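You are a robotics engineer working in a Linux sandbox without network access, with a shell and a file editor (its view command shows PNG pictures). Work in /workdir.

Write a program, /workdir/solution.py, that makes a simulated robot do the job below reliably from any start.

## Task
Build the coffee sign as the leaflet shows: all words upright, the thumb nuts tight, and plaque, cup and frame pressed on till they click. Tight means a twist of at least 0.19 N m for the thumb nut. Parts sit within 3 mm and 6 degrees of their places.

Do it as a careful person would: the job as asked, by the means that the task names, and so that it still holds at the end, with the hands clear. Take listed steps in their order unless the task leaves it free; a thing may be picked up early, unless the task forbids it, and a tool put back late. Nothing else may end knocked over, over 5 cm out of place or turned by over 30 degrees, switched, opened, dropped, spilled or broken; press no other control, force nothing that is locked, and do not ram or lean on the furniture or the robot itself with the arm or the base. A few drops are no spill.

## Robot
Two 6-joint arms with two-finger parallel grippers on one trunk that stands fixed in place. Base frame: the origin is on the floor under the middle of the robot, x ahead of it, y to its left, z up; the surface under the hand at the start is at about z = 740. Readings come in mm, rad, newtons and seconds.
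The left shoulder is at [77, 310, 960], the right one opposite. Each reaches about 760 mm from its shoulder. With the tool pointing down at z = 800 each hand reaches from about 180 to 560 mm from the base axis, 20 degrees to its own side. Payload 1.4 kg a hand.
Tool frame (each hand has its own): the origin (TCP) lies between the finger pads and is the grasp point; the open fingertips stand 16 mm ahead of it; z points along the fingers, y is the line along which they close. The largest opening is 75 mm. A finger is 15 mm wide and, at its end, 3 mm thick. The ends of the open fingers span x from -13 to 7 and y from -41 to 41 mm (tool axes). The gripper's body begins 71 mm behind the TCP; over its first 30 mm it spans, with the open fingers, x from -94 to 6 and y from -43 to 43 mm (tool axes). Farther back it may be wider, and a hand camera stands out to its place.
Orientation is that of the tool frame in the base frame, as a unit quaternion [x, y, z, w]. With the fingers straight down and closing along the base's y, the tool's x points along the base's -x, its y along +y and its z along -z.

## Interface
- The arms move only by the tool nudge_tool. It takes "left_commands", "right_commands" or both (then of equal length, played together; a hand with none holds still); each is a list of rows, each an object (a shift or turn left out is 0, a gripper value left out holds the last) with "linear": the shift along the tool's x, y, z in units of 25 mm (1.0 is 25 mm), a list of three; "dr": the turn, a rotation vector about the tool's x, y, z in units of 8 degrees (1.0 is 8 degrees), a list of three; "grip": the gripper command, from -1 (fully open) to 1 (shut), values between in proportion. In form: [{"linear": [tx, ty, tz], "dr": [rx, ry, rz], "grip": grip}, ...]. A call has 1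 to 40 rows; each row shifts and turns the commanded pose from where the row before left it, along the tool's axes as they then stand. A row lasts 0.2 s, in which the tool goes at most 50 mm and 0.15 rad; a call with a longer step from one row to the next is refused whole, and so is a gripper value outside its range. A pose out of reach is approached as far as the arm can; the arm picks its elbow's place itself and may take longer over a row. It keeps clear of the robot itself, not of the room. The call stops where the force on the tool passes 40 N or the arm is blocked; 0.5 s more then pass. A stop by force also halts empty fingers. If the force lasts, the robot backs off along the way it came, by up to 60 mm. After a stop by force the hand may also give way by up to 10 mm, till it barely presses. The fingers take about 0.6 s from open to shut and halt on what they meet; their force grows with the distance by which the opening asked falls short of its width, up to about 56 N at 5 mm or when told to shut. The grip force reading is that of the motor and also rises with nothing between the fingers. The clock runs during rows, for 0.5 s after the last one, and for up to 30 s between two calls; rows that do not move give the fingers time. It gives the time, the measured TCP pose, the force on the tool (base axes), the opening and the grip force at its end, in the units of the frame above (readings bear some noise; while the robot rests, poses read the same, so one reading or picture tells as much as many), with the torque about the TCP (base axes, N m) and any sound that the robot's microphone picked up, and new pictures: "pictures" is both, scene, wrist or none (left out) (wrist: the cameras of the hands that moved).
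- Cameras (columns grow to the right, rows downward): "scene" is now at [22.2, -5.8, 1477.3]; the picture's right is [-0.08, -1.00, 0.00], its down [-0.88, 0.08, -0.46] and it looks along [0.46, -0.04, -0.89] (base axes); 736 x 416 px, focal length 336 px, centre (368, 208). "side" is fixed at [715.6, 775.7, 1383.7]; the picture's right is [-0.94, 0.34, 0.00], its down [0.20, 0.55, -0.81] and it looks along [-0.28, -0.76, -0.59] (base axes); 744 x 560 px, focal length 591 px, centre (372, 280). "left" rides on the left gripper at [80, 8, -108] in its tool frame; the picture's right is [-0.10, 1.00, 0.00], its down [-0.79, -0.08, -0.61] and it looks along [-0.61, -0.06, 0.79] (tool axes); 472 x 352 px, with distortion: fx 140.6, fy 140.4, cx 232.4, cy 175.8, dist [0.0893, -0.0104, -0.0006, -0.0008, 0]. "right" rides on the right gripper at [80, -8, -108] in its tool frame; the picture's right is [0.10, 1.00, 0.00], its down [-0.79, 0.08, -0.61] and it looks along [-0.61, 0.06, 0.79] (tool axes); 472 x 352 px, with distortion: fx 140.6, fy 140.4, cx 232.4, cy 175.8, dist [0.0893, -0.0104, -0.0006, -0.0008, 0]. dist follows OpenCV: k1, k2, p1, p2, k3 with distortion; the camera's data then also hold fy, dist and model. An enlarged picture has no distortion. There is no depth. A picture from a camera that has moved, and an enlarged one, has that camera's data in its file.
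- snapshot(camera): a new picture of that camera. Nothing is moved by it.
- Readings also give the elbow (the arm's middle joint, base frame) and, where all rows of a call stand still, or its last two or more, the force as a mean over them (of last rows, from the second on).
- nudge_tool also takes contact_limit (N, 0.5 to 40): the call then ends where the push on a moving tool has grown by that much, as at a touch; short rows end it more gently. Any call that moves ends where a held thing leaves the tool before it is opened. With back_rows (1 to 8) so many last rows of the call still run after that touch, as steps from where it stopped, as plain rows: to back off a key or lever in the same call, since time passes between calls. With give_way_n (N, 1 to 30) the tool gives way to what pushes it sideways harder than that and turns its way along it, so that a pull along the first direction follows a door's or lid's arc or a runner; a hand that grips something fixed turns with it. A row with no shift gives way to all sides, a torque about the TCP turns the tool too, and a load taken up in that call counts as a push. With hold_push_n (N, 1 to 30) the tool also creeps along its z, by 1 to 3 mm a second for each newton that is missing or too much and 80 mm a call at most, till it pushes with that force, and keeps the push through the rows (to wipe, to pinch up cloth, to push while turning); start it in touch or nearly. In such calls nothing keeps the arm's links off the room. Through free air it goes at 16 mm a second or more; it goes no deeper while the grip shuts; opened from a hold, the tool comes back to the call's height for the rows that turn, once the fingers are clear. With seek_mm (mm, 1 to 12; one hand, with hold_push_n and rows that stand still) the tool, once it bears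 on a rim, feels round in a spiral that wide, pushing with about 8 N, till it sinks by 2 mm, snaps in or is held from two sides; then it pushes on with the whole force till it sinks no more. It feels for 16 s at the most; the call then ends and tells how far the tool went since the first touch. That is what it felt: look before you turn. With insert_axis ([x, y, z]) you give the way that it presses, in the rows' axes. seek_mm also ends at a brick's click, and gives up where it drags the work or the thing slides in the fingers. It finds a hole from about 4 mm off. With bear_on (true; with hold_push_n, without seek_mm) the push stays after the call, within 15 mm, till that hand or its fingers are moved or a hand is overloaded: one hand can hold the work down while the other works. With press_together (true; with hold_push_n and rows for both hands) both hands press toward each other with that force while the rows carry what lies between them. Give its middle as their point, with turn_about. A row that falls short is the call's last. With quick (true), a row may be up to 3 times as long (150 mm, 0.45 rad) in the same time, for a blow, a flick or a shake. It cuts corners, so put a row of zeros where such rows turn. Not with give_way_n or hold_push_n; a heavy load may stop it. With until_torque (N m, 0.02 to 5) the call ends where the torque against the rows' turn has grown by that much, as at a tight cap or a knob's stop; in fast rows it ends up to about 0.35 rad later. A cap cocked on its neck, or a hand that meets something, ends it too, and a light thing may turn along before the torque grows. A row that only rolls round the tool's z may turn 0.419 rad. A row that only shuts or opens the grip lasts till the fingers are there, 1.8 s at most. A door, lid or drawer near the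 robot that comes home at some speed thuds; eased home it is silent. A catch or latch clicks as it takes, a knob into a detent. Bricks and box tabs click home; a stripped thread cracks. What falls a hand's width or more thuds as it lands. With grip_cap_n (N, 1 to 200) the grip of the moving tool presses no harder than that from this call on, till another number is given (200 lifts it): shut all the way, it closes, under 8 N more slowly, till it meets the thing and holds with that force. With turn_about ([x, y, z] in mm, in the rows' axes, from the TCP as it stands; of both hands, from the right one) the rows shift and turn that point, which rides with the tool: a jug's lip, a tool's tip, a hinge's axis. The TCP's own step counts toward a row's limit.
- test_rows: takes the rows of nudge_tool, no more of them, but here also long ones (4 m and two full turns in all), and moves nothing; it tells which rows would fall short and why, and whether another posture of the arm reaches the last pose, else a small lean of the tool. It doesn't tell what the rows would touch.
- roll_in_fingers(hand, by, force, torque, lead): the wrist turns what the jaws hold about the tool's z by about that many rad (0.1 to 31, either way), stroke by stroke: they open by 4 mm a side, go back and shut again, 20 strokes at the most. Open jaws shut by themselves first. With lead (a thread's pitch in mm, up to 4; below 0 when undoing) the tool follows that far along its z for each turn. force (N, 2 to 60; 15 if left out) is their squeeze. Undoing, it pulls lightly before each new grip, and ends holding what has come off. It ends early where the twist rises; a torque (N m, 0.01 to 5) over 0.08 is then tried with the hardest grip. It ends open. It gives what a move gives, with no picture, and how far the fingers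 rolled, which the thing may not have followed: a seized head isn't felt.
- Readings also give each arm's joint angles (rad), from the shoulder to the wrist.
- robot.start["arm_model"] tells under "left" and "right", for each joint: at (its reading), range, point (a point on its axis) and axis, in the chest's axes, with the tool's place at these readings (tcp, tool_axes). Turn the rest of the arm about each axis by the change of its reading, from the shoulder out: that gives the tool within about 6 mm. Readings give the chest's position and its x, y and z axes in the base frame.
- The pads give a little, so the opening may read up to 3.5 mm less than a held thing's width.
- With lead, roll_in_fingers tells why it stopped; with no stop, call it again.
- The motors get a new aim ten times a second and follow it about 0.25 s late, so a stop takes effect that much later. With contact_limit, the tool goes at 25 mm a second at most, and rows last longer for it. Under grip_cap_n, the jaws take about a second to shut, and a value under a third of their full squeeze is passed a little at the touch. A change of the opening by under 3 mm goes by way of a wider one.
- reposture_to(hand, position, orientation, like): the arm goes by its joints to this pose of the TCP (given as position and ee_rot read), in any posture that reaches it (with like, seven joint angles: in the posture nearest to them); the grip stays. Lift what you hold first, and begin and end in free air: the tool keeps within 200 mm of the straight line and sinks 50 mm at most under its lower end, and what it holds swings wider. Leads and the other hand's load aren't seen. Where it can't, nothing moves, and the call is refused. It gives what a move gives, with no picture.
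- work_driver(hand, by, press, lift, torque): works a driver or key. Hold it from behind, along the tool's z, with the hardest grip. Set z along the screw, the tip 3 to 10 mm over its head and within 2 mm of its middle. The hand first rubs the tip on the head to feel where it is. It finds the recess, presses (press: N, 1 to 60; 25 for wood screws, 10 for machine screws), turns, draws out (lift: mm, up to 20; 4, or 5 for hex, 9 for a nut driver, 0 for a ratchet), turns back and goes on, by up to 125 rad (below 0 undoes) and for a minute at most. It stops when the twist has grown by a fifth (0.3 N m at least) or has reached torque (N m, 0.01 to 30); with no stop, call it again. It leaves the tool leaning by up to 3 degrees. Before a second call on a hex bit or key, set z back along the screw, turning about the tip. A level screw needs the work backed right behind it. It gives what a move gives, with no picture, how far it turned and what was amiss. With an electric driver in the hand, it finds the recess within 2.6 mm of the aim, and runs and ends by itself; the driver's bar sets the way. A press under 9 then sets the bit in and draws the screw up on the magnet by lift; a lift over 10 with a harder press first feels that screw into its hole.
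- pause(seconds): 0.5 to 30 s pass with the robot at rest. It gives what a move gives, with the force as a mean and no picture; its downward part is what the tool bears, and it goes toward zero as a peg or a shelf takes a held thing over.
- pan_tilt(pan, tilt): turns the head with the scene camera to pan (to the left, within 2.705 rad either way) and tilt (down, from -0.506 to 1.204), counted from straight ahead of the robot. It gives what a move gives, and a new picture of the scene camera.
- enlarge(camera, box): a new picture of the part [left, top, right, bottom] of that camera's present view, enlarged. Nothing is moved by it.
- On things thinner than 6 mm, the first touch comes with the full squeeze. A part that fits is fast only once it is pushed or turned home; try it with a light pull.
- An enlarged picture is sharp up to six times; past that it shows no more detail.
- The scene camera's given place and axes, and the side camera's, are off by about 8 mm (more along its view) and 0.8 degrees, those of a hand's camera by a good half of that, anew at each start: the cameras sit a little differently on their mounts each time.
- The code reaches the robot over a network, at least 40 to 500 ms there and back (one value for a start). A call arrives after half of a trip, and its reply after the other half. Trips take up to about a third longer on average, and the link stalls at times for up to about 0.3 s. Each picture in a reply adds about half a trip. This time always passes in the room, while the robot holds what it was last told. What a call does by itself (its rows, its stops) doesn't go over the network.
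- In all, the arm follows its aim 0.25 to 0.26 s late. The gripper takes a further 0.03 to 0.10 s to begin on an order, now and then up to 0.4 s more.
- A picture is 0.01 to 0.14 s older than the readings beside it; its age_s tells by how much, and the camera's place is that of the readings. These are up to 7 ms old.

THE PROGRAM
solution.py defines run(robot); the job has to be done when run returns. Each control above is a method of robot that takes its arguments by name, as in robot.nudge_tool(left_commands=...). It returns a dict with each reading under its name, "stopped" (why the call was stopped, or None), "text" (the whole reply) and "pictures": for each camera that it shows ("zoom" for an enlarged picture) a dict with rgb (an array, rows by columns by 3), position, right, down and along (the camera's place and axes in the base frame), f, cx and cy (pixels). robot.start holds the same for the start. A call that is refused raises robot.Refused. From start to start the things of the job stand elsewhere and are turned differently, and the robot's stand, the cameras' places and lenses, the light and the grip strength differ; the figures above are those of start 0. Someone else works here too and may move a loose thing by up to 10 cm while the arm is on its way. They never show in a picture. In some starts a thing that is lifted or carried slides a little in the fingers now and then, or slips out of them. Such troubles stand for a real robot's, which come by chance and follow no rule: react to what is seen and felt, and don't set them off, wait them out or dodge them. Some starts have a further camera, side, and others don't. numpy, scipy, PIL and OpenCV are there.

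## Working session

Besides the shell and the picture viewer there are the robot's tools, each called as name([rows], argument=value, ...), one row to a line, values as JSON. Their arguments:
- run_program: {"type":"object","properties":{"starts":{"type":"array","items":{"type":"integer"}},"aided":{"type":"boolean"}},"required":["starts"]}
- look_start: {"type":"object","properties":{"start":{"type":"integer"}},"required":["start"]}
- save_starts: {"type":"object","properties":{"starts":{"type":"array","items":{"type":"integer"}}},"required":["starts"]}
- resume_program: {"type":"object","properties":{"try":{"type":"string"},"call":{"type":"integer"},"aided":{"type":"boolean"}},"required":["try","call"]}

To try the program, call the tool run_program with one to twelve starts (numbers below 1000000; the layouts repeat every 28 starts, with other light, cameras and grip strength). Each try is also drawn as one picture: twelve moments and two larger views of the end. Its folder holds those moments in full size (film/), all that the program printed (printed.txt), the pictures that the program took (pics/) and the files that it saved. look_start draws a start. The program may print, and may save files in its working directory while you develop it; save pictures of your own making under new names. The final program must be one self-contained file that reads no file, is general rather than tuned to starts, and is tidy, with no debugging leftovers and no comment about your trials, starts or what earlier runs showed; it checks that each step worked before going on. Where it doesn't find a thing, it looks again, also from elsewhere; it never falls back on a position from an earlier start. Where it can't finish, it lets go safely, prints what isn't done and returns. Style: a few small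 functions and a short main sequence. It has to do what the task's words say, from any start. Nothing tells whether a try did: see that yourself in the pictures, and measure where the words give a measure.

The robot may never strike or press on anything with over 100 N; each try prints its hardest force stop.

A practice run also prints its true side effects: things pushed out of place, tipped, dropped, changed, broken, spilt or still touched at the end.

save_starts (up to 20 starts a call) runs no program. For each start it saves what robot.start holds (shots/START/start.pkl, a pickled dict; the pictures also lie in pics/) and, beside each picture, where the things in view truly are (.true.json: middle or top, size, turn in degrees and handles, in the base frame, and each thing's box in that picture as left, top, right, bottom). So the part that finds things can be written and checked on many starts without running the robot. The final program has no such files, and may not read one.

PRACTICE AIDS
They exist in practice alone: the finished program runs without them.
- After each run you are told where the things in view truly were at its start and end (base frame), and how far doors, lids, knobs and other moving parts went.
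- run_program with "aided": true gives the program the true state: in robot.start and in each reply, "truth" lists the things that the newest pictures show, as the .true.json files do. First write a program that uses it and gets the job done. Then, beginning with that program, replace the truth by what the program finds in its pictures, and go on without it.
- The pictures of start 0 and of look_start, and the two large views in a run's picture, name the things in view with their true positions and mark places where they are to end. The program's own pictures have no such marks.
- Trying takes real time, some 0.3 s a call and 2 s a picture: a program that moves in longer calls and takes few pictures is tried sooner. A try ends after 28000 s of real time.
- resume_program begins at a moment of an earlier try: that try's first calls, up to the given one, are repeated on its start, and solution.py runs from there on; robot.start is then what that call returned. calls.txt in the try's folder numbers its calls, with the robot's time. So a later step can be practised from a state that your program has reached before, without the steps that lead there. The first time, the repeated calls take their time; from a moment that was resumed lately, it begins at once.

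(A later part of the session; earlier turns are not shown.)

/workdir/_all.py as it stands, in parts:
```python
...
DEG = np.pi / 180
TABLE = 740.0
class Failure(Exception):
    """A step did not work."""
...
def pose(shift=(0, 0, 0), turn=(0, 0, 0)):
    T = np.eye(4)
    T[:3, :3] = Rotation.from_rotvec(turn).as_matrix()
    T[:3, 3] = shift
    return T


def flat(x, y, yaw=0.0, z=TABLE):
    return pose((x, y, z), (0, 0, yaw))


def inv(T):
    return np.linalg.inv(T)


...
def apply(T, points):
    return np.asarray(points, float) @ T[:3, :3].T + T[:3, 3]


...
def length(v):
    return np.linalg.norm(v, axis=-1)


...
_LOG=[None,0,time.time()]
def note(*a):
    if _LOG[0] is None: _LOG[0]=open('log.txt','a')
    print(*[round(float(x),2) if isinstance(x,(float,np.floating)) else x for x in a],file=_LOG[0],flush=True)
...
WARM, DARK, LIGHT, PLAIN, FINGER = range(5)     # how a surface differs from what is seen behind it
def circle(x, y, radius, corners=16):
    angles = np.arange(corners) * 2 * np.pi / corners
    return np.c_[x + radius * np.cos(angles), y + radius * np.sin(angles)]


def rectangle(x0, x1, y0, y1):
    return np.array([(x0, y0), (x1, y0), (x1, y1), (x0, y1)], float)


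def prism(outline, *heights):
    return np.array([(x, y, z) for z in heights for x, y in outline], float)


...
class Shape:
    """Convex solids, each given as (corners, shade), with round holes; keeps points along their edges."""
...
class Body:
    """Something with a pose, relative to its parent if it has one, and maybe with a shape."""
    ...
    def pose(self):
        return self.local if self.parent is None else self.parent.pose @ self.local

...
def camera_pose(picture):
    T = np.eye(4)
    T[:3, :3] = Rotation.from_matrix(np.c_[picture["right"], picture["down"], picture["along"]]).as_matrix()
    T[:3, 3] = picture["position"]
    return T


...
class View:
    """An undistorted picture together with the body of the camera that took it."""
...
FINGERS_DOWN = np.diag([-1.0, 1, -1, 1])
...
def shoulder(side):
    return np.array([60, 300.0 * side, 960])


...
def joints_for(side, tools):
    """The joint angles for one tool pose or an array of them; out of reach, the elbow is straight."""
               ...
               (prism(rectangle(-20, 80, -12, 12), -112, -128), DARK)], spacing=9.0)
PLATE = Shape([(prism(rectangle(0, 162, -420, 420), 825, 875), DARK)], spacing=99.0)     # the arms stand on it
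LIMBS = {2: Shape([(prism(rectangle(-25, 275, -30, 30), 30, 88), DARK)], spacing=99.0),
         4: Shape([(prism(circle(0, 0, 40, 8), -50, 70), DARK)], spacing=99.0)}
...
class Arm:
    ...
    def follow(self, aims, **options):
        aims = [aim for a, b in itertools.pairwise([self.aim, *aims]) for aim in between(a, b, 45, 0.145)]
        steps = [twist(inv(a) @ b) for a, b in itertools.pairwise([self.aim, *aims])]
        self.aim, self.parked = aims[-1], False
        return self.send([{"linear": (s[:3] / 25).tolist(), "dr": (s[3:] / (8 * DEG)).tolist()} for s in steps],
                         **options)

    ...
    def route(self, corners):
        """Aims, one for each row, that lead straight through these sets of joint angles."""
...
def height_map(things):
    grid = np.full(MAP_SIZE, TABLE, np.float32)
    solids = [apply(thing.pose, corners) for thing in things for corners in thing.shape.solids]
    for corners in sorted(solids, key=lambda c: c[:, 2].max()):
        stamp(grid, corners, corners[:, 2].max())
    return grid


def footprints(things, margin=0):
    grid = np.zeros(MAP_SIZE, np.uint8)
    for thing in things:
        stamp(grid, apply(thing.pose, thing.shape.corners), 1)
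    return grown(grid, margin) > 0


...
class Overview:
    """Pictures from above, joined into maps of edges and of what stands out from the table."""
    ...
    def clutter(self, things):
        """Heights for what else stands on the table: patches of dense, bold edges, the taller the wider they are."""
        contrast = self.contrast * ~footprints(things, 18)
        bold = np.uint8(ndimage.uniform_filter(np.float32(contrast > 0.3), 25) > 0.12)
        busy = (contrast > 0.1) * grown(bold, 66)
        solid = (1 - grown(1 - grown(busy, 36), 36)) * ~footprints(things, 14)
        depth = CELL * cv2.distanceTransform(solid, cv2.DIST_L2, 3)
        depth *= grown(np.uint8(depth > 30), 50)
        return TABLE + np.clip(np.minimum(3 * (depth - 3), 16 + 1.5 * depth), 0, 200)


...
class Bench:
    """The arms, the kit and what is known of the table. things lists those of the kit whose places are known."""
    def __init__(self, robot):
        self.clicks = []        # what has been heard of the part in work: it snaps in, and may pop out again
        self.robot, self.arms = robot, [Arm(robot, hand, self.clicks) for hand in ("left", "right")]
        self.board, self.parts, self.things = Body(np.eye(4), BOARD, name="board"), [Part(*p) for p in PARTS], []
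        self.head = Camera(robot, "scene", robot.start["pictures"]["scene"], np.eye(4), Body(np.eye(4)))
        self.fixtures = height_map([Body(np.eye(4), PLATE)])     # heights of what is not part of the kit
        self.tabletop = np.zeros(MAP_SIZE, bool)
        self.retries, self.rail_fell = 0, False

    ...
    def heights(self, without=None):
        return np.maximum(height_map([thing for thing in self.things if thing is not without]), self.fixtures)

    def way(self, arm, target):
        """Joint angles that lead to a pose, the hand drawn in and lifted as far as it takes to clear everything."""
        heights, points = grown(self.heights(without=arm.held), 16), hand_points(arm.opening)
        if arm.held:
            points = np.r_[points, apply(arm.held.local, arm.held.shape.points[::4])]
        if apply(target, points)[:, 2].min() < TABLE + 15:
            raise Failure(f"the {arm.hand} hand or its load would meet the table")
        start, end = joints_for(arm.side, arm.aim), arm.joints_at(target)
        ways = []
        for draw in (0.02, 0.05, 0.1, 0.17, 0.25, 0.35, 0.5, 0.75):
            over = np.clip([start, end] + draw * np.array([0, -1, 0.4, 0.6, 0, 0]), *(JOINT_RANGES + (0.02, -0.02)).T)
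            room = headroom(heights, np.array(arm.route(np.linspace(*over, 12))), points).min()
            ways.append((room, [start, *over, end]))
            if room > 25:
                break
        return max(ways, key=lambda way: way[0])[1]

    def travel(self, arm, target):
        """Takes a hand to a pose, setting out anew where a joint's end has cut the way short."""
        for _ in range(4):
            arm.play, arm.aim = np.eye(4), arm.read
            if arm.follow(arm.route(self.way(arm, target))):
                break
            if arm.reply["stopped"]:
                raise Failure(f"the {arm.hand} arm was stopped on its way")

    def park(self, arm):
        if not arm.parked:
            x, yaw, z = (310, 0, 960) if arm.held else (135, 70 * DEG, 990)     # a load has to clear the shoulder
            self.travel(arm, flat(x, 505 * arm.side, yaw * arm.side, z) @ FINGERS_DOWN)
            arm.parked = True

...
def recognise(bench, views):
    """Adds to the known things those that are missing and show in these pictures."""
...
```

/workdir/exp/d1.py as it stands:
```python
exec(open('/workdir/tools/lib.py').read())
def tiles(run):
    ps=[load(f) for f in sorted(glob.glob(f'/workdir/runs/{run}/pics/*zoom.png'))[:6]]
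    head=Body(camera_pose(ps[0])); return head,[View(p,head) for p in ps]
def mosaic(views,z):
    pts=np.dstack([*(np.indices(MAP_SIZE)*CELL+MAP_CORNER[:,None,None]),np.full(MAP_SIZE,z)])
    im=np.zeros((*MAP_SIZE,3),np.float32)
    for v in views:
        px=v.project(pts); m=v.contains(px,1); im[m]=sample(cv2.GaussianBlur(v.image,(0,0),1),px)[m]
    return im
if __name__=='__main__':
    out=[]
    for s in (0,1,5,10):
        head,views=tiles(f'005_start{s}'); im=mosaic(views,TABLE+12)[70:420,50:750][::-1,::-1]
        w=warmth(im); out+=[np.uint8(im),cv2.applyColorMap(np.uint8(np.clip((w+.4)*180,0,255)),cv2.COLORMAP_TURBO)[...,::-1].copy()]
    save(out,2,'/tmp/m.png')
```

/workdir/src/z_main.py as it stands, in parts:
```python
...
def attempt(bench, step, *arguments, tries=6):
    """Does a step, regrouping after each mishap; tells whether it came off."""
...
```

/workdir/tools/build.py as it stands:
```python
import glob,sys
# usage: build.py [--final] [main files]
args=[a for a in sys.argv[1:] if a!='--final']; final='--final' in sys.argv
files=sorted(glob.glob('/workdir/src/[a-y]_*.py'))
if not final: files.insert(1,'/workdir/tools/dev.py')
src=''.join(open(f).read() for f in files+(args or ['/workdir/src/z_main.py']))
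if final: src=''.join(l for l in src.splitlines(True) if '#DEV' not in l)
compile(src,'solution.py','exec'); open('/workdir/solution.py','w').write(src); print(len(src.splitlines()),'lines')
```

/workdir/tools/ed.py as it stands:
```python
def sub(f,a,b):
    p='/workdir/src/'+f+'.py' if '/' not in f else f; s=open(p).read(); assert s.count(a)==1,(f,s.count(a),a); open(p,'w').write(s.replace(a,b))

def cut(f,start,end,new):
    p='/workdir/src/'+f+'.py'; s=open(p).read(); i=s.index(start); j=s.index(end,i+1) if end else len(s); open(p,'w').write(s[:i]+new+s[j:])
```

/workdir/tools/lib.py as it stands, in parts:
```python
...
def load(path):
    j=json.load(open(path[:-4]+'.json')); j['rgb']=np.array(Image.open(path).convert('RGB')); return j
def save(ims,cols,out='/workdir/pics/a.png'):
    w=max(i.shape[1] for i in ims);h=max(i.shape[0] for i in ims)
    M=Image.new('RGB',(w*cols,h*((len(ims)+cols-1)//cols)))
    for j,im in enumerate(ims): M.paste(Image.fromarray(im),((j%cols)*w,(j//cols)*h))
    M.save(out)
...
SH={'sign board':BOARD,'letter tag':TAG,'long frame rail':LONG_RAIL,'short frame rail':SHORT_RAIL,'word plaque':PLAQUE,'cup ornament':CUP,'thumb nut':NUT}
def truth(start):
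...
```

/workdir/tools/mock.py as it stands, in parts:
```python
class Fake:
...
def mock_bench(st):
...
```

```bash
cd /workdir && sed -n 225,292p runs/044_start193/calls.txt | tr '\n' ';'; echo; ls runs/044_start193 runs/044_start193/film; cat > /tmp/p.py <<'E'
exec(open('/workdir/tools/lib.py').read())
st=pickle.load(open('/workdir/shots/25/start.pkl','rb'))
loc={h:inv(pose(st[h+'_position'],Rotation.from_quat(st[h+'_ee_rot']).as_rotvec()))@camera_pose(st['pictures'][h]) for h in('left','right')}
print(st['arm_model']['left'])
for n in (258,267,335,343,352,379,387,396,423,571):
    j=json.load(open(f'/workdir/runs/044_start193/pics/{n}_zoom.json'))
    T=camera_pose(j)@inv(loc['left']); print(n,T[:3,3],T[:3,2],T[:3,1],joints_for(1,T))
print(j)
T=flat(135,505,70*DEG,990)@FINGERS_DOWN; print(joints_for(1,T))
E
python3 /tmp/p.py
```

```text
225 543.8 s nudge_tool;226 545.2 s nudge_tool;227 546.7 s nudge_tool;228 548.0 s nudge_tool;229 550.0 s nudge_tool;230 550.4 s enlarge;231 556.6 s nudge_tool;232 563.9 s nudge_tool;233 565.0 s nudge_tool;234 565.3 s enlarge;235 568.9 s nudge_tool;236 571.9 s nudge_tool;237 572.3 s enlarge;238 574.7 s nudge_tool;239 576.4 s nudge_tool;240 578.5 s nudge_tool;241 582.9 s nudge_tool;242 583.3 s enlarge;243 583.8 s enlarge;244 588.1 s nudge_tool;245 591.3 s nudge_tool;246 594.4 s nudge_tool;247 597.5 s nudge_tool;248 600.5 s nudge_tool;249 603.5 s nudge_tool;250 606.6 s nudge_tool;251 607.0 s enlarge;252 607.6 s enlarge;253 611.7 s nudge_tool;254 614.8 s nudge_tool;255 615.2 s enlarge;256 615.7 s enlarge;257 619.9 s nudge_tool;258 622.9 s nudge_tool;259 626.0 s nudge_tool;260 629.1 s nudge_tool;261 632.2 s nudge_tool;262 632.5 s enlarge;263 633.0 s enlarge;264 637.1 s nudge_tool;265 640.2 s nudge_tool;266 643.3 s nudge_tool;267 646.4 s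 nudge_tool;268 646.7 s enlarge;269 647.2 s enlarge;270 650.1 s nudge_tool;271 651.5 s nudge_tool;272 653.0 s nudge_tool;273 653.4 s enlarge;274 654.0 s enlarge;275 656.3 s nudge_tool;276 657.7 s nudge_tool;277 659.2 s nudge_tool;278 660.7 s nudge_tool;279 662.1 s nudge_tool;280 663.6 s nudge_tool;281 665.0 s nudge_tool;282 666.3 s nudge_tool;283 666.6 s enlarge;284 667.3 s enlarge;285 669.6 s nudge_tool;286 671.2 s nudge_tool;287 671.6 s enlarge;288 678.0 s nudge_tool;289 680.8 s nudge_tool;290 682.0 s nudge_tool;291 683.2 s nudge_tool;292 684.5 s nudge_tool;
runs/044_start193:
calls.txt
film
film.png
pics
printed.txt
solution.py

runs/044_start193/film:
00_0s.png
01_69s.png
02_106s.png
03_159s.png
04_227s.png
05_329s.png
06_410s.png
07_569s.png
08_763s.png
09_900s.png
10_980s.png
11_1048s.png
{'at': [0.52325, 0.24295, 0.0, 1.53118, 1.36555, 1.56556, 0.51906], 'range': [[-2.58309, 3.01942], [-1.53589, 2.05949], [0.0, 0.0], [0.03491, 3.05433], [-1.53589, 1.53589], [0.03491, 3.10669], [-2.05949, 2.05949]], 'point': [[60.0, 300.0, -40.9], [77.3, 290.0, 0.0], [77.3, 290.0, 0.0], [132.3, 258.3, 256.2], [350.7, 132.3, 265.5], [385.0, 112.5, 191.6], [350.8, 132.1, 156.2]], 'axis': [[0.0, 0.0, -1.0], [0.4996, 0.8662, 0.0], [0.0, 0.0, 0.0], [0.4996, 0.8662, 0.0], [0.4996, 0.8662, 0.0], [0.8662, -0.4996, 0.0018], [0.0011, 0.0055, 1.0]], 'slides': [False, False, False, False, False, False, False], 'tcp': [306.6, 131.5, 25.3], 'tool_axes': [[-1.0, 0.0041, 0.0011], [0.0041, 1.0, -0.0055], [-0.0011, -0.0055, -1.0]]}
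258 [393.79  81.82 814.36] [-0.03 -0.02 -1.  ] [-0.04  1.   -0.02] [-0.51  0.78 -0.16 -0.61 -0.03  0.54]
267 [391.58  80.52 809.19] [-0.04 -0.02 -1.  ] [-0.04  1.   -0.01] [-0.51  0.79 -0.15 -0.62 -0.03  0.55]
335 [165.42 389.66 956.87] [ 0.23  0.2  -0.95] [-0.71  0.7  -0.03] [ 0.73 -0.67  0.78 -0.42 -0.01  0.06]
343 [165.24 389.55 956.58] [ 0.23  0.2  -0.95] [-0.71  0.7  -0.03] [ 0.74 -0.67  0.78 -0.42 -0.01  0.06]
352 [165.19 389.57 956.44] [ 0.23  0.2  -0.95] [-0.71  0.7  -0.03] [ 0.74 -0.67  0.78 -0.42 -0.01  0.06]
379 [165.62 389.66 956.54] [ 0.23  0.2  -0.95] [-0.71  0.7  -0.02] [ 0.73 -0.66  0.78 -0.42 -0.    0.07]
387 [165.62 389.68 956.56] [ 0.23  0.2  -0.95] [-0.71  0.7  -0.02] [ 0.73 -0.67  0.78 -0.43 -0.    0.07]
396 [165.42 389.68 956.46] [ 0.23  0.2  -0.95] [-0.71  0.7  -0.02] [ 0.73 -0.67  0.78 -0.42 -0.    0.06]
423 [165.52 389.84 956.52] [ 0.23  0.2  -0.95] [-0.71  0.7  -0.02] [ 0.73 -0.67  0.78 -0.43 -0.    0.06]
571 [165.67 389.39 956.34] [ 0.23  0.2  -0.95] [-0.71  0.71 -0.02] [ 0.73 -0.67  0.78 -0.43 -0.    0.06]
{'position': [81.6, 318.6, 1034.1], 'right': [-0.6394, 0.7688, 0.0066], 'down': [0.4381, 0.3573, 0.8248], 'along': [0.6318, 0.5303, -0.5653], 'f': 201.6, 'cx': 235.3, 'cy': 221.3, 'age_s': 0.016}
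[ 1.22 -0.04  0.25 -0.21 -0.    0.  ]
```

```bash
cd /workdir && cat tools/mock.py | head -60; cat > exp/w1.py <<'E'
__name__='x'; exec(open('/workdir/exp/d1.py').read()); exec(open('/workdir/tools/mock.py').read())
import io
shot=lambda *a:''
run='044_start193'; s=193; b=Bench(Fake(s%28))
ps=[load(f) for f in sorted(glob.glob(f'/workdir/runs/{run}/pics/*zoom.png'))[:6]]
b.head.parent.local=camera_pose(ps[0]); views=[View(p,b.head) for p in ps]
recognise(b,views)
b.fixtures=np.maximum(b.fixtures,Overview(views,0).clutter(b.things))
np.save('/tmp/h193.npy',b.heights())
h=b.heights(); im=np.uint8(np.clip((h-TABLE)*1.2+30*(h>TABLE),0,255))[::-1,::-1]
Image.fromarray(im).save('/tmp/a.png')
E
OMP_NUM_THREADS=1 python3 exp/w1.py | cut -c1-200
```

```text
class Fake:
    Refused=KeyError
    def __init__(s,st):
        s.start=pickle.load(open(f'/workdir/shots/{st%28}/start.pkl','rb')); s.r={k:v for k,v in s.start.items() if k!='pictures'}; s.n=0; s.rows=0; s.worst=9; s.turn={}
        s.T={h:pose(s.r[h+'_position'],Rotation.from_quat(s.r[h+'_ee_rot']).as_rotvec()) for h in('left','right')}; s.g={'left':None,'right':None}
    def near(s,h,m=4):
        tip=apply(s.T[h],(1,0,11)); return [t for t in s.bench.things if any((f@np.r_[apply(inv(t.pose),tip),1]).max()<m for f in t.shape.faces)]
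    def nudge_tool(s,**kw):
        s.n+=1; s.r=dict(s.r,stopped=None,text='')
        for h,side in(('left',1),('right',-1)):
            arm=s.bench.arms[side<0]; T0=s.T[h]; g=s.g[h] or (s.near(h,25)[-1] if s.r[h+'_opening']==0 and T0[2,3]<761 and h+'_commands' in kw and s.near(h,25) else None)
            for row in kw.get(h+'_commands',[]):
                s.rows+=1; l=np.array(row.get('linear',[0,0,0]))*25; r=np.array(row.get('dr',[0,0,0]))*8*DEG; assert length(l)<50 and length(r)<.15,(l,r)
                s.T[h]=s.T[h]@pose(l,r); s.worst=min(s.worst,leeway(joints_for(side,s.T[h])))
                if 'grip' in row:
                    w=(1-row['grip'])*37.5; s.g[h]=None
                    if w==0 and s.r[h+'_opening']>1 and s.near(h): s.g[h]=t=s.near(h)[-1]; w=GRIPS[t.shape].width if t.shape in GRIPS else 5
                    s.r[h+'_opening']=w
            s.r[h+'_position']=s.T[h][:3,3]; s.r[h+'_ee_rot']=Rotation.from_matrix(s.T[h][:3,:3]).as_quat(); s.r[h+'_ft_force']=[0,0,0]; s.r[h+'_ft_torque']=[0,0,0]
            if arm.held:
                z=(s.T[h]@arm.held.local)[2,3]-TABLE; d=(31 if arm.held.shape is NUT else 14)-z
                if d>0 and footprints([s.bench.board])[cells(s.T[h][:,3])]: s.r[h+'_ft_force']=[0,0,d*2]; s.r['text']='heard: snap'*(arm.held.shape not in(TAG,NUT)); s.r[h+'_position']=s.T[h][:3,3]+(0,0,d)
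            elif g and g.parent is None: d=(s.T[h]-T0)[:2,3]; g.local=pose((*(d-(0 if s.g[h] or length(d)<15 else 15*unit(d))),0))@g.local
            elif g and g.shape is NUT:
                s.turn[g]=s.turn.get(g,0)+(1-yaw_of(s.T[h]@inv(T0)))%6.2832-1; g.local=g.local.copy(); g.local[2,3]=31-s.turn[g]/6.28; s.r[h+'_ft_torque']=[0,0,.5*(s.turn[g]>38)]
                if s.turn[g]>38 and 'until_torque' in kw: s.r['stopped']='torque'; s.T[h]=T0; s.r[h+'_position']=T0[:3,3]; s.r[h+'_ee_rot']=Rotation.from_matrix(T0[:3,:3]).as_quat()
        return s.r
class FakeFit:
    def support(s,b): return 1
    quality=support
def mock_bench(st):
    r=Fake(st); b=r.bench=Bench(r); tr=truth(st); np.random.default_rng(st).shuffle(tr)
    for p in [b.board,*b.parts]:
        t=[t for t in tr if t.shape is p.shape][0]; tr.remove(t); p.local=t.local; b.things.append(p)
    g=np.zeros(MAP_SIZE,np.uint8); stamp(g,np.vstack([apply(t.pose,t.shape.corners) for t in b.things]),1); b.tabletop=grown(g,10)>0
    b.looks=0
    def look(*a,**k): b.looks+=1; return FakeFit()
    b.look=look
    return b
  find 1 [('BOARD', 0.75, 562.0, -125.0, -89.0)]
  head [ 0.07 -4.21 -7.15 -0.22 -0.25  0.16]  board:0.81
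  find 3 [('TAG', 0.8, 648.0, 116.0, -64.0), ('TAG', 0.81, 501.0, 164.0, -101.0), ('TAG', 0.78, 574.0, 314.0, 7.0), ('TAG', 0.51, 818.0, -318.0, 180.0)]
  tags [[0.0, -0.75, -0.28], [0.0, -0.01, 0.27], [0.0, 0.95, -0.15]]
  find 2 [('LONG_RAIL', 0.82, 490.0, -299.0, 175.0), ('LONG_RAIL', 0.86, 574.0, -507.0, 179.0)]
  find 1 [('PLAQUE', 0.98, 397.0, 35.0, 84.0)]
  ink [4.9465003, 5.3874907]
  find 2 [('SHORT_RAIL', 0.78, 665.0, -413.0, 8.0), ('SHORT_RAIL', 0.73, 479.0, -397.0, 14.0), ('SHORT_RAIL', 0.5, 468.0, -385.0, 14.0)]
  find 1 [('CUP', 0.88, 359.0, -86.0, 90.0)]
  find 3 [('NUT', 0.95, 431.0, 339.0, 97.0), ('NUT', 0.87, 360.0, 343.0, 0.0), ('NUT', 0.81, 347.0, 232.0, 3.0)]
  head [-0.33 -3.99 -6.64 -0.21 -0.18  0.14]  board:0.80
```

View /tmp/a.png

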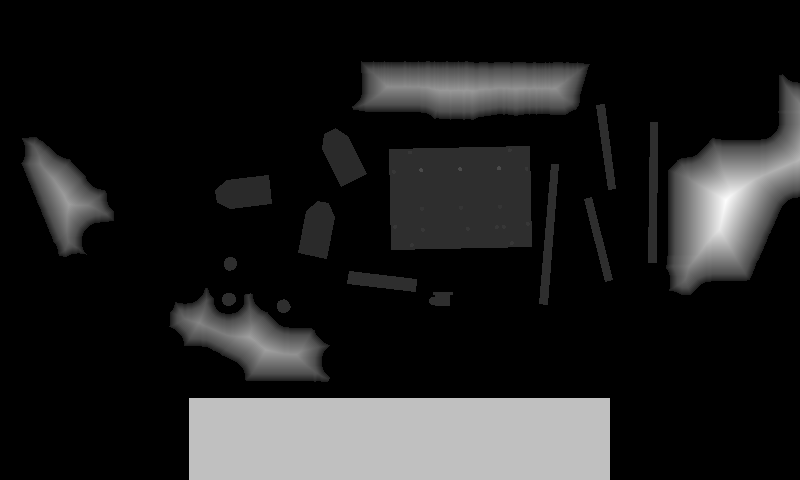

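```bash
cd /workdir && cat exp/c1.py; echo ----; cat exp/c2.py; echo ---; cat exp/c5.py; ls /tmp/*.pkl /tmp/c* 2>/dev/null | head -20; cat exp/t9.py
```

```text
# clutter maps from first surveys
__name__='x'; exec(open('/workdir/exp/d1.py').read()); exec(open('/workdir/tools/mock.py').read())
import io
shot=lambda *a:''
ims=[]
for run in sys.argv[1:]:
    s=int(run.split('start')[1]); b=Bench(Fake(s))
    ps=[load(f) for f in sorted(glob.glob(f'/workdir/runs/{run}/pics/*zoom.png'),key=lambda f:int(os.path.basename(f).split('_')[0]))[:6]]
    b.head.parent.local=camera_pose(ps[0]); views=[View(p,b.head) for p in ps]; _LOG[0]=io.StringIO()
    cache=f'/tmp/fs_{run}.pkl'
    if os.path.exists(cache):
        hl,ls=pickle.load(open(cache,'rb')); b.head.local=hl
        for t,l in zip([b.board,*b.parts],ls): t.local=l
        b.things=[b.board,*b.parts]
    else:
        recognise(b,views); pickle.dump((b.head.local,[t.local for t in [b.board,*b.parts]]),open(cache,'wb'))
    ov=Overview(views,0); cl=ov.clutter(b.things)-TABLE
    ground=np.moveaxis(np.indices(MAP_SIZE),0,-1)*CELL+MAP_CORNER
    im=colours_at(views,np.dstack([ground,np.full(MAP_SIZE,TABLE)]))[0]
    im=np.clip(255*(im/255)**.7,0,255).astype(np.uint8).copy()
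    im[ov.contrast>0.1]=im[ov.contrast>0.1]//2+np.uint8([0,0,120])
    for h,c in ((1,(255,0,0)),(30,(255,160,0)),(80,(255,255,0))):
        cv2.drawContours(im,cv2.findContours(np.uint8(cl>h),cv2.RETR_LIST,cv2.CHAIN_APPROX_NONE)[0],-1,c,1)
    cv2.drawContours(im,cv2.findContours(np.uint8(footprints(b.things)),cv2.RETR_LIST,cv2.CHAIN_APPROX_NONE)[0],-1,(0,255,0),1)
    ims.append(im[::-1,::-1].copy())
save(ims,2)
----
__name__='x'; exec(open('/workdir/exp/d1.py').read()); exec(open('/workdir/tools/mock.py').read())
shot=lambda *a:''
run=sys.argv[1]; s=int(run.split('start')[1]); b=Bench(Fake(s))
ps=[load(f) for f in sorted(glob.glob(f'/workdir/runs/{run}/pics/*zoom.png'),key=lambda f:int(os.path.basename(f).split('_')[0]))[:6]]
b.head.parent.local=camera_pose(ps[0]); views=[View(p,b.head) for p in ps]
old=Overview.identify
def ident(self,shape,guess,*a):
    r=old(self,shape,guess,*a)
    if shape is TAG: print('   guess',tw(guess)[[0,1,5]],round(r[0],2),tw(r[1].pose)[[0,1,5]]); ident.ov=self
    return r
Overview.identify=ident
recognise(b,views); ov=ident.ov
print([tw(t.pose)[[0,1,5]] for t in truth(s) if t.shape is TAG])
for t in truth(s):
    if t.shape is TAG: ident(ov,TAG,t.pose,[],[])
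save([np.uint8(255*ov.warm[::-1,::-1]),np.uint8(255*ov.edges.max(0)[::-1,::-1]),ps[0]['rgb'],ps[1]['rgb']],2)
---
__name__='x'; exec(open('/workdir/exp/d1.py').read()); exec(open('/workdir/tools/mock.py').read())
import io
ims=[]
for f in sorted(glob.glob('/tmp/fs_*.pkl')):
    run=f[8:-4]; s=int(run.split('start')[1]); b=Bench(Fake(s)); hl,ls=pickle.load(open(f,'rb')); b.head.local=hl
    for t,l in zip([b.board,*b.parts],ls): t.local=l
    b.things=[b.board,*b.parts]; c=f'/tmp/ov_{run}.pkl'
    if run.endswith('174'): b.parts[1].local=flat(426,439,-93*DEG)
    if not os.path.exists(c):
        ps=[load(f) for f in sorted(glob.glob(f'/workdir/runs/{run}/pics/*zoom.png'),key=lambda f:int(os.path.basename(f).split('_')[0]))[:6]]
        b.head.parent.local=camera_pose(ps[0]); views=[View(p,b.head) for p in ps]
        ground=np.moveaxis(np.indices(MAP_SIZE),0,-1)*CELL+MAP_CORNER
        pickle.dump((Overview(views,0).contrast,np.uint8(colours_at(views,np.dstack([ground,np.full(MAP_SIZE,TABLE)]))[0])),open(c,'wb'))
    ov=Overview.__new__(Overview); ov.contrast,im=pickle.load(open(c,'rb')); cl=ov.clutter(b.things)-TABLE
    im=np.clip(255*(im/255)**.7,0,255).astype(np.uint8).copy(); m=ov.contrast>float(sys.argv[1]); im[m]=im[m]//2+np.uint8([0,0,120])
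    for h,c in ((1,(255,0,0)),(80,(255,255,0))):
        cv2.drawContours(im,cv2.findContours(np.uint8(cl>h),cv2.RETR_LIST,cv2.CHAIN_APPROX_NONE)[0],-1,c,3)
    ims.append(cv2.resize(im[::-1,::-1][50:390],None,fx=.45,fy=.45,interpolation=cv2.INTER_AREA))
save(ims,4)
/tmp/c.txt
/tmp/c1.log
/tmp/c3a.log
/tmp/c3b.log
/tmp/cand_035_start140.pkl
/tmp/cand_035_start140.pkl
/tmp/cand_035_start141.pkl
/tmp/cand_035_start141.pkl
/tmp/cand_035_start142.pkl
/tmp/cand_035_start142.pkl
/tmp/cand_035_start143.pkl
/tmp/cand_035_start143.pkl
/tmp/cand_035_start144.pkl
/tmp/cand_035_start144.pkl
/tmp/cand_035_start145.pkl
/tmp/cand_035_start145.pkl
/tmp/cand_035_start146.pkl
/tmp/cand_035_start146.pkl
/tmp/cand_035_start147.pkl
/tmp/cand_035_start147.pkl
exec(open('/workdir/tools/lib.py').read()); exec(open('/workdir/tools/mock.py').read()); exec(open('/workdir/src/z_main.py').read())
import io,re; Bench.calibrate=lambda b,a:0
def survey(b):
    for a in b.arms: b.park(a)
def build(b):
    survey(b); attempt(b,draw_board_in)
    for p in b.parts:
        if not attempt(b,install,p): break
for s in map(int,sys.argv[1:]):
    _LOG[0]=io.StringIO(); t0=time.time(); b=mock_bench(s); build(b); L=_LOG[0].getvalue(); open(f'/tmp/mock{s}.txt','w').write(L)
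    print(s,'done',sum(p.done for p in b.parts),'calls',b.robot.n,'looks',b.looks,'worst',round(b.robot.worst,2),'puts',re.findall(r'^put (\w+ ?\w*)',L,re.M),'drag',re.findall('^rake.*',L,re.M),'lean',min(map(float,re.findall(r'^reach.* (\S+)$',L,re.M))),re.findall(r'^tighten \w+ nut (\w)\w+ (\d+).0 (\S+)',L,re.M),round(time.time()-t0),flush=True)
```

```bash
cd /workdir && cat > /tmp/q.py <<'E'
exec(open('/workdir/tools/lib.py').read())
for s in range(28):
    kit=min(apply(t.pose,t.shape.corners)[:,0].min() for t in truth(s))
    th={}
    for f in glob.glob(f'/workdir/shots/{s}/pics/*.true.json'):
        for t in json.load(open(f))['things']: th[(t['name'],tuple(t['centre']))]=t
    o=sorted([(c[0],c[1],c[2],n) for (n,c),t in th.items() if n not in SH and abs(c[1])<800])
    print(s,round(kit),o[:2])
E
python3 /tmp/q.py
```

```text
0 283 []
1 254 [(381.0, -643.0, 783.0, 'partition wall')]
2 325 [(431.0, -607.0, 767.0, 'porch railing'), (431.0, -493.0, 783.0, 'partition wall')]
3 302 [(431.0, -707.0, 767.0, 'porch railing'), (431.0, -593.0, 783.0, 'partition wall')]
4 208 [(331.0, -493.0, 783.0, 'partition wall'), (386.0, -493.0, 787.0, 'end wall')]
5 297 [(431.0, -543.0, 783.0, 'partition wall'), (486.0, -543.0, 787.0, 'end wall')]
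6 276 [(381.0, -607.0, 767.0, 'porch railing'), (381.0, -493.0, 783.0, 'partition wall')]
7 237 [(381.0, -543.0, 783.0, 'partition wall'), (436.0, -543.0, 787.0, 'end wall')]
8 237 [(331.0, -443.0, 783.0, 'partition wall'), (386.0, -443.0, 787.0, 'end wall')]
9 324 []
10 302 [(431.0, -557.0, 767.0, 'porch railing'), (431.0, -443.0, 783.0, 'partition wall')]
11 242 []
12 300 []
13 281 [(381.0, -707.0, 767.0, 'porch railing'), (381.0, -593.0, 783.0, 'partition wall')]
14 329 [(431.0, -493.0, 783.0, 'partition wall')]
15 374 []
16 284 [(381.0, -643.0, 783.0, 'partition wall'), (436.0, -643.0, 787.0, 'end wall')]
17 327 []
18 324 [(431.0, -593.0, 783.0, 'partition wall'), (486.0, -593.0, 787.0, 'end wall')]
19 317 [(431.0, -557.0, 767.0, 'porch railing'), (431.0, -443.0, 783.0, 'partition wall')]
20 273 [(381.0, -757.0, 767.0, 'porch railing'), (381.0, -643.0, 783.0, 'partition wall')]
21 266 []
22 336 []
23 264 []
24 334 []
25 327 [(431.0, -593.0, 783.0, 'partition wall')]
26 235 [(331.0, -543.0, 783.0, 'partition wall'), (386.0, -543.0, 787.0, 'end wall')]
27 226 [(331.0, -443.0, 783.0, 'partition wall'), (386.0, -443.0, 787.0, 'end wall')]
```

```bash
cd /workdir && python3 - <<'E'
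exec(open('/workdir/tools/ed.py').read())
sub('i_find','''        contrast = self.contrast * ~footprints(things, 18)
''','''        contrast = self.contrast * ~footprints(things, 18)
        contrast[:footprints(things).any(1).argmax()] = 0       # in front of the kit the table ends
''')
sub('f_kin','''PLATE = Shape([(prism(rectangle(0, 162, -420, 420), 825, 875), DARK)], spacing=99.0)     # the arms stand on it
''','''SHOULDERS = Shape([(prism(rectangle(0, 162, -420, 420), 825, 875), DARK),
                   *((prism(circle(*shoulder(side)[:2], 55), 875, 1100), DARK) for side in (-1, 1))], spacing=99.0)
''')
sub('k_bench','''height_map([Body(np.eye(4), PLATE)])     #''','''height_map([Body(np.eye(4), SHOULDERS)])     #''')
sub('k_bench','''    def way(self, arm, target):
''','''    def way(self, arm, target, most_draw):
''')
sub('k_bench','''for draw in (0.02, 0.05, 0.1, 0.17, 0.25, 0.35, 0.5, 0.75):''','''for draw in np.minimum((0.02, 0.05, 0.1, 0.17, 0.25, 0.35, 0.5, 0.75), most_draw):''')
sub('k_bench','''        return max(ways, key=lambda way: way[0])[1]
''','''        if room <= 25 or draw > 0.4: note("  way", np.array([w[0] for w in ways]).round(), arm.aim[:3, 3].round(), target[:3, 3].round())  #DEV
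        return max(ways, key=lambda way: way[0])[1]
''')
cut('k_bench','    def travel(','    def park(','''    def travel(self, arm, target):
        """Takes a hand to a pose. Where the way is cut short it sets out anew, at last without drawing the hand in."""
        for most_draw in (1, 1, 0.17, 0):
            arm.play, arm.aim = np.eye(4), arm.read
            if arm.follow(arm.route(self.way(arm, target, most_draw))):
                return
            if arm.reply["stopped"]:
                raise Failure(f"the {arm.hand} arm was stopped on its way")
        if length((arm.tool.pose - target)[:3, 3]) > 40:
            raise Failure(f"the {arm.hand} hand does not get to its place")

''')
E
grep -n PLATE src/*.py exp/t*.py tools/*.py
cat > exp/t11.py <<'E'
# mock build with the real clutter map of a run
__name__='x'; exec(open('/workdir/exp/d1.py').read()); exec(open('/workdir/tools/mock.py').read()); exec(open('/workdir/src/z_main.py').read())
import io,re; Bench.calibrate=lambda b,a:0; shot=lambda *a:''
def survey(b):
    for a in b.arms: b.park(a)
for run in sys.argv[1:]:
    s=int(run.split('start')[1]); _LOG[0]=io.StringIO(); b=Bench(Fake(s))
    ps=[load(f) for f in sorted(glob.glob(f'/workdir/runs/{run}/pics/*zoom.png'),key=lambda f:int(os.path.basename(f).split('_')[0]))[:6]]
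    b.head.parent.local=camera_pose(ps[0]); views=[View(p,b.head) for p in ps]; recognise(b,views); cl=Overview(views,0).clutter(b.things)
    if os.environ.get('OLD'): cl=np.load('/tmp/h193.npy'); cl[footprints(b.things,4)]=TABLE
    _LOG[0]=io.StringIO(); t0=time.time(); b=mock_bench(s%28); b.fixtures=np.maximum(b.fixtures,cl)
    h=b.heights(); Image.fromarray(np.uint8(np.clip((h-TABLE)*1.2+30*(h>TABLE),0,255))[::-1,::-1]).save(f'/tmp/h_{s}.png')
    survey(b); attempt(b,draw_board_in)
    for p in b.parts:
        if not attempt(b,install,p): break
    L=_LOG[0].getvalue(); print(run,'done',sum(p.done for p in b.parts),round(time.time()-t0),flush=True); print('\n'.join(re.findall('^  way.*|^MISHAP.*',L,re.M)),flush=True)
E
export OMP_NUM_THREADS=1; (OLD=1 python3 exp/t11.py 044_start193; python3 exp/t11.py 044_start193 044_start194 044_start195) > /tmp/a.txt 2>&1 & python3 exp/t11.py 044_start188 043_start179 044_start197 044_start199; wait; cat /tmp/a.txt
```

```text
044_start188 done 12 16

043_start179 done 12 16

044_start197 done 12 13

044_start199 done 12 21

044_start193 done 12 25
  way [ -0.  -2.   8.  10.   7.  -6. -35. -73.] [135. 505. 990.] [355. 342. 810.]
  way [ 21.  22.  20.  15.   9. -15. -44. -81.] [135. 505. 990.] [341. 231. 810.]
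044_start193 done 12 23

044_start194 done 12 12

044_start195 done 12 20
```

```bash
cd /workdir && python3 tools/build.py --final && awk 'length>120' solution.py; grep -n -E 'DEV|note\(|shot\(' solution.py; python3 -c "import solution" && rm -rf bak/src_045 && cp -r src bak/src_045 && cp solution.py bak/final_045.py && diff bak/final_044.py solution.py
```

```text
1698 lines
507c507,508
< PLATE = Shape([(prism(rectangle(0, 162, -420, 420), 825, 875), DARK)], spacing=99.0)     # the arms stand on it
---
> SHOULDERS = Shape([(prism(rectangle(0, 162, -420, 420), 825, 875), DARK),
>                    *((prism(circle(*shoulder(side)[:2], 55), 875, 1100), DARK) for side in (-1, 1))], spacing=99.0)
904a906
>         contrast[:footprints(things).any(1).argmax()] = 0       # in front of the kit the table ends
959c961
<         self.fixtures = height_map([Body(np.eye(4), PLATE)])     # heights of what is not part of the kit
---
>         self.fixtures = height_map([Body(np.eye(4), SHOULDERS)])     # heights of what is not part of the kit
970c972
<     def way(self, arm, target):
---
>     def way(self, arm, target, most_draw):
979c981
<         for draw in (0.02, 0.05, 0.1, 0.17, 0.25, 0.35, 0.5, 0.75):
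---
>         for draw in np.minimum((0.02, 0.05, 0.1, 0.17, 0.25, 0.35, 0.5, 0.75), most_draw):
988,989c990,991
<         """Takes a hand to a pose, setting out anew where a joint's end has cut the way short."""
<         for _ in range(4):
---
>         """Takes a hand to a pose. Where the way is cut short it sets out anew, at last without drawing the hand in."""
>         for most_draw in (1, 1, 0.17, 0):
991,992c993,994
<             if arm.follow(arm.route(self.way(arm, target))):
<                 break
---
>             if arm.follow(arm.route(self.way(arm, target, most_draw))):
>                 return
994a997,998
>         if length((arm.tool.pose - target)[:3, 3]) > 40:
>             raise Failure(f"the {arm.hand} hand does not get to its place")
```

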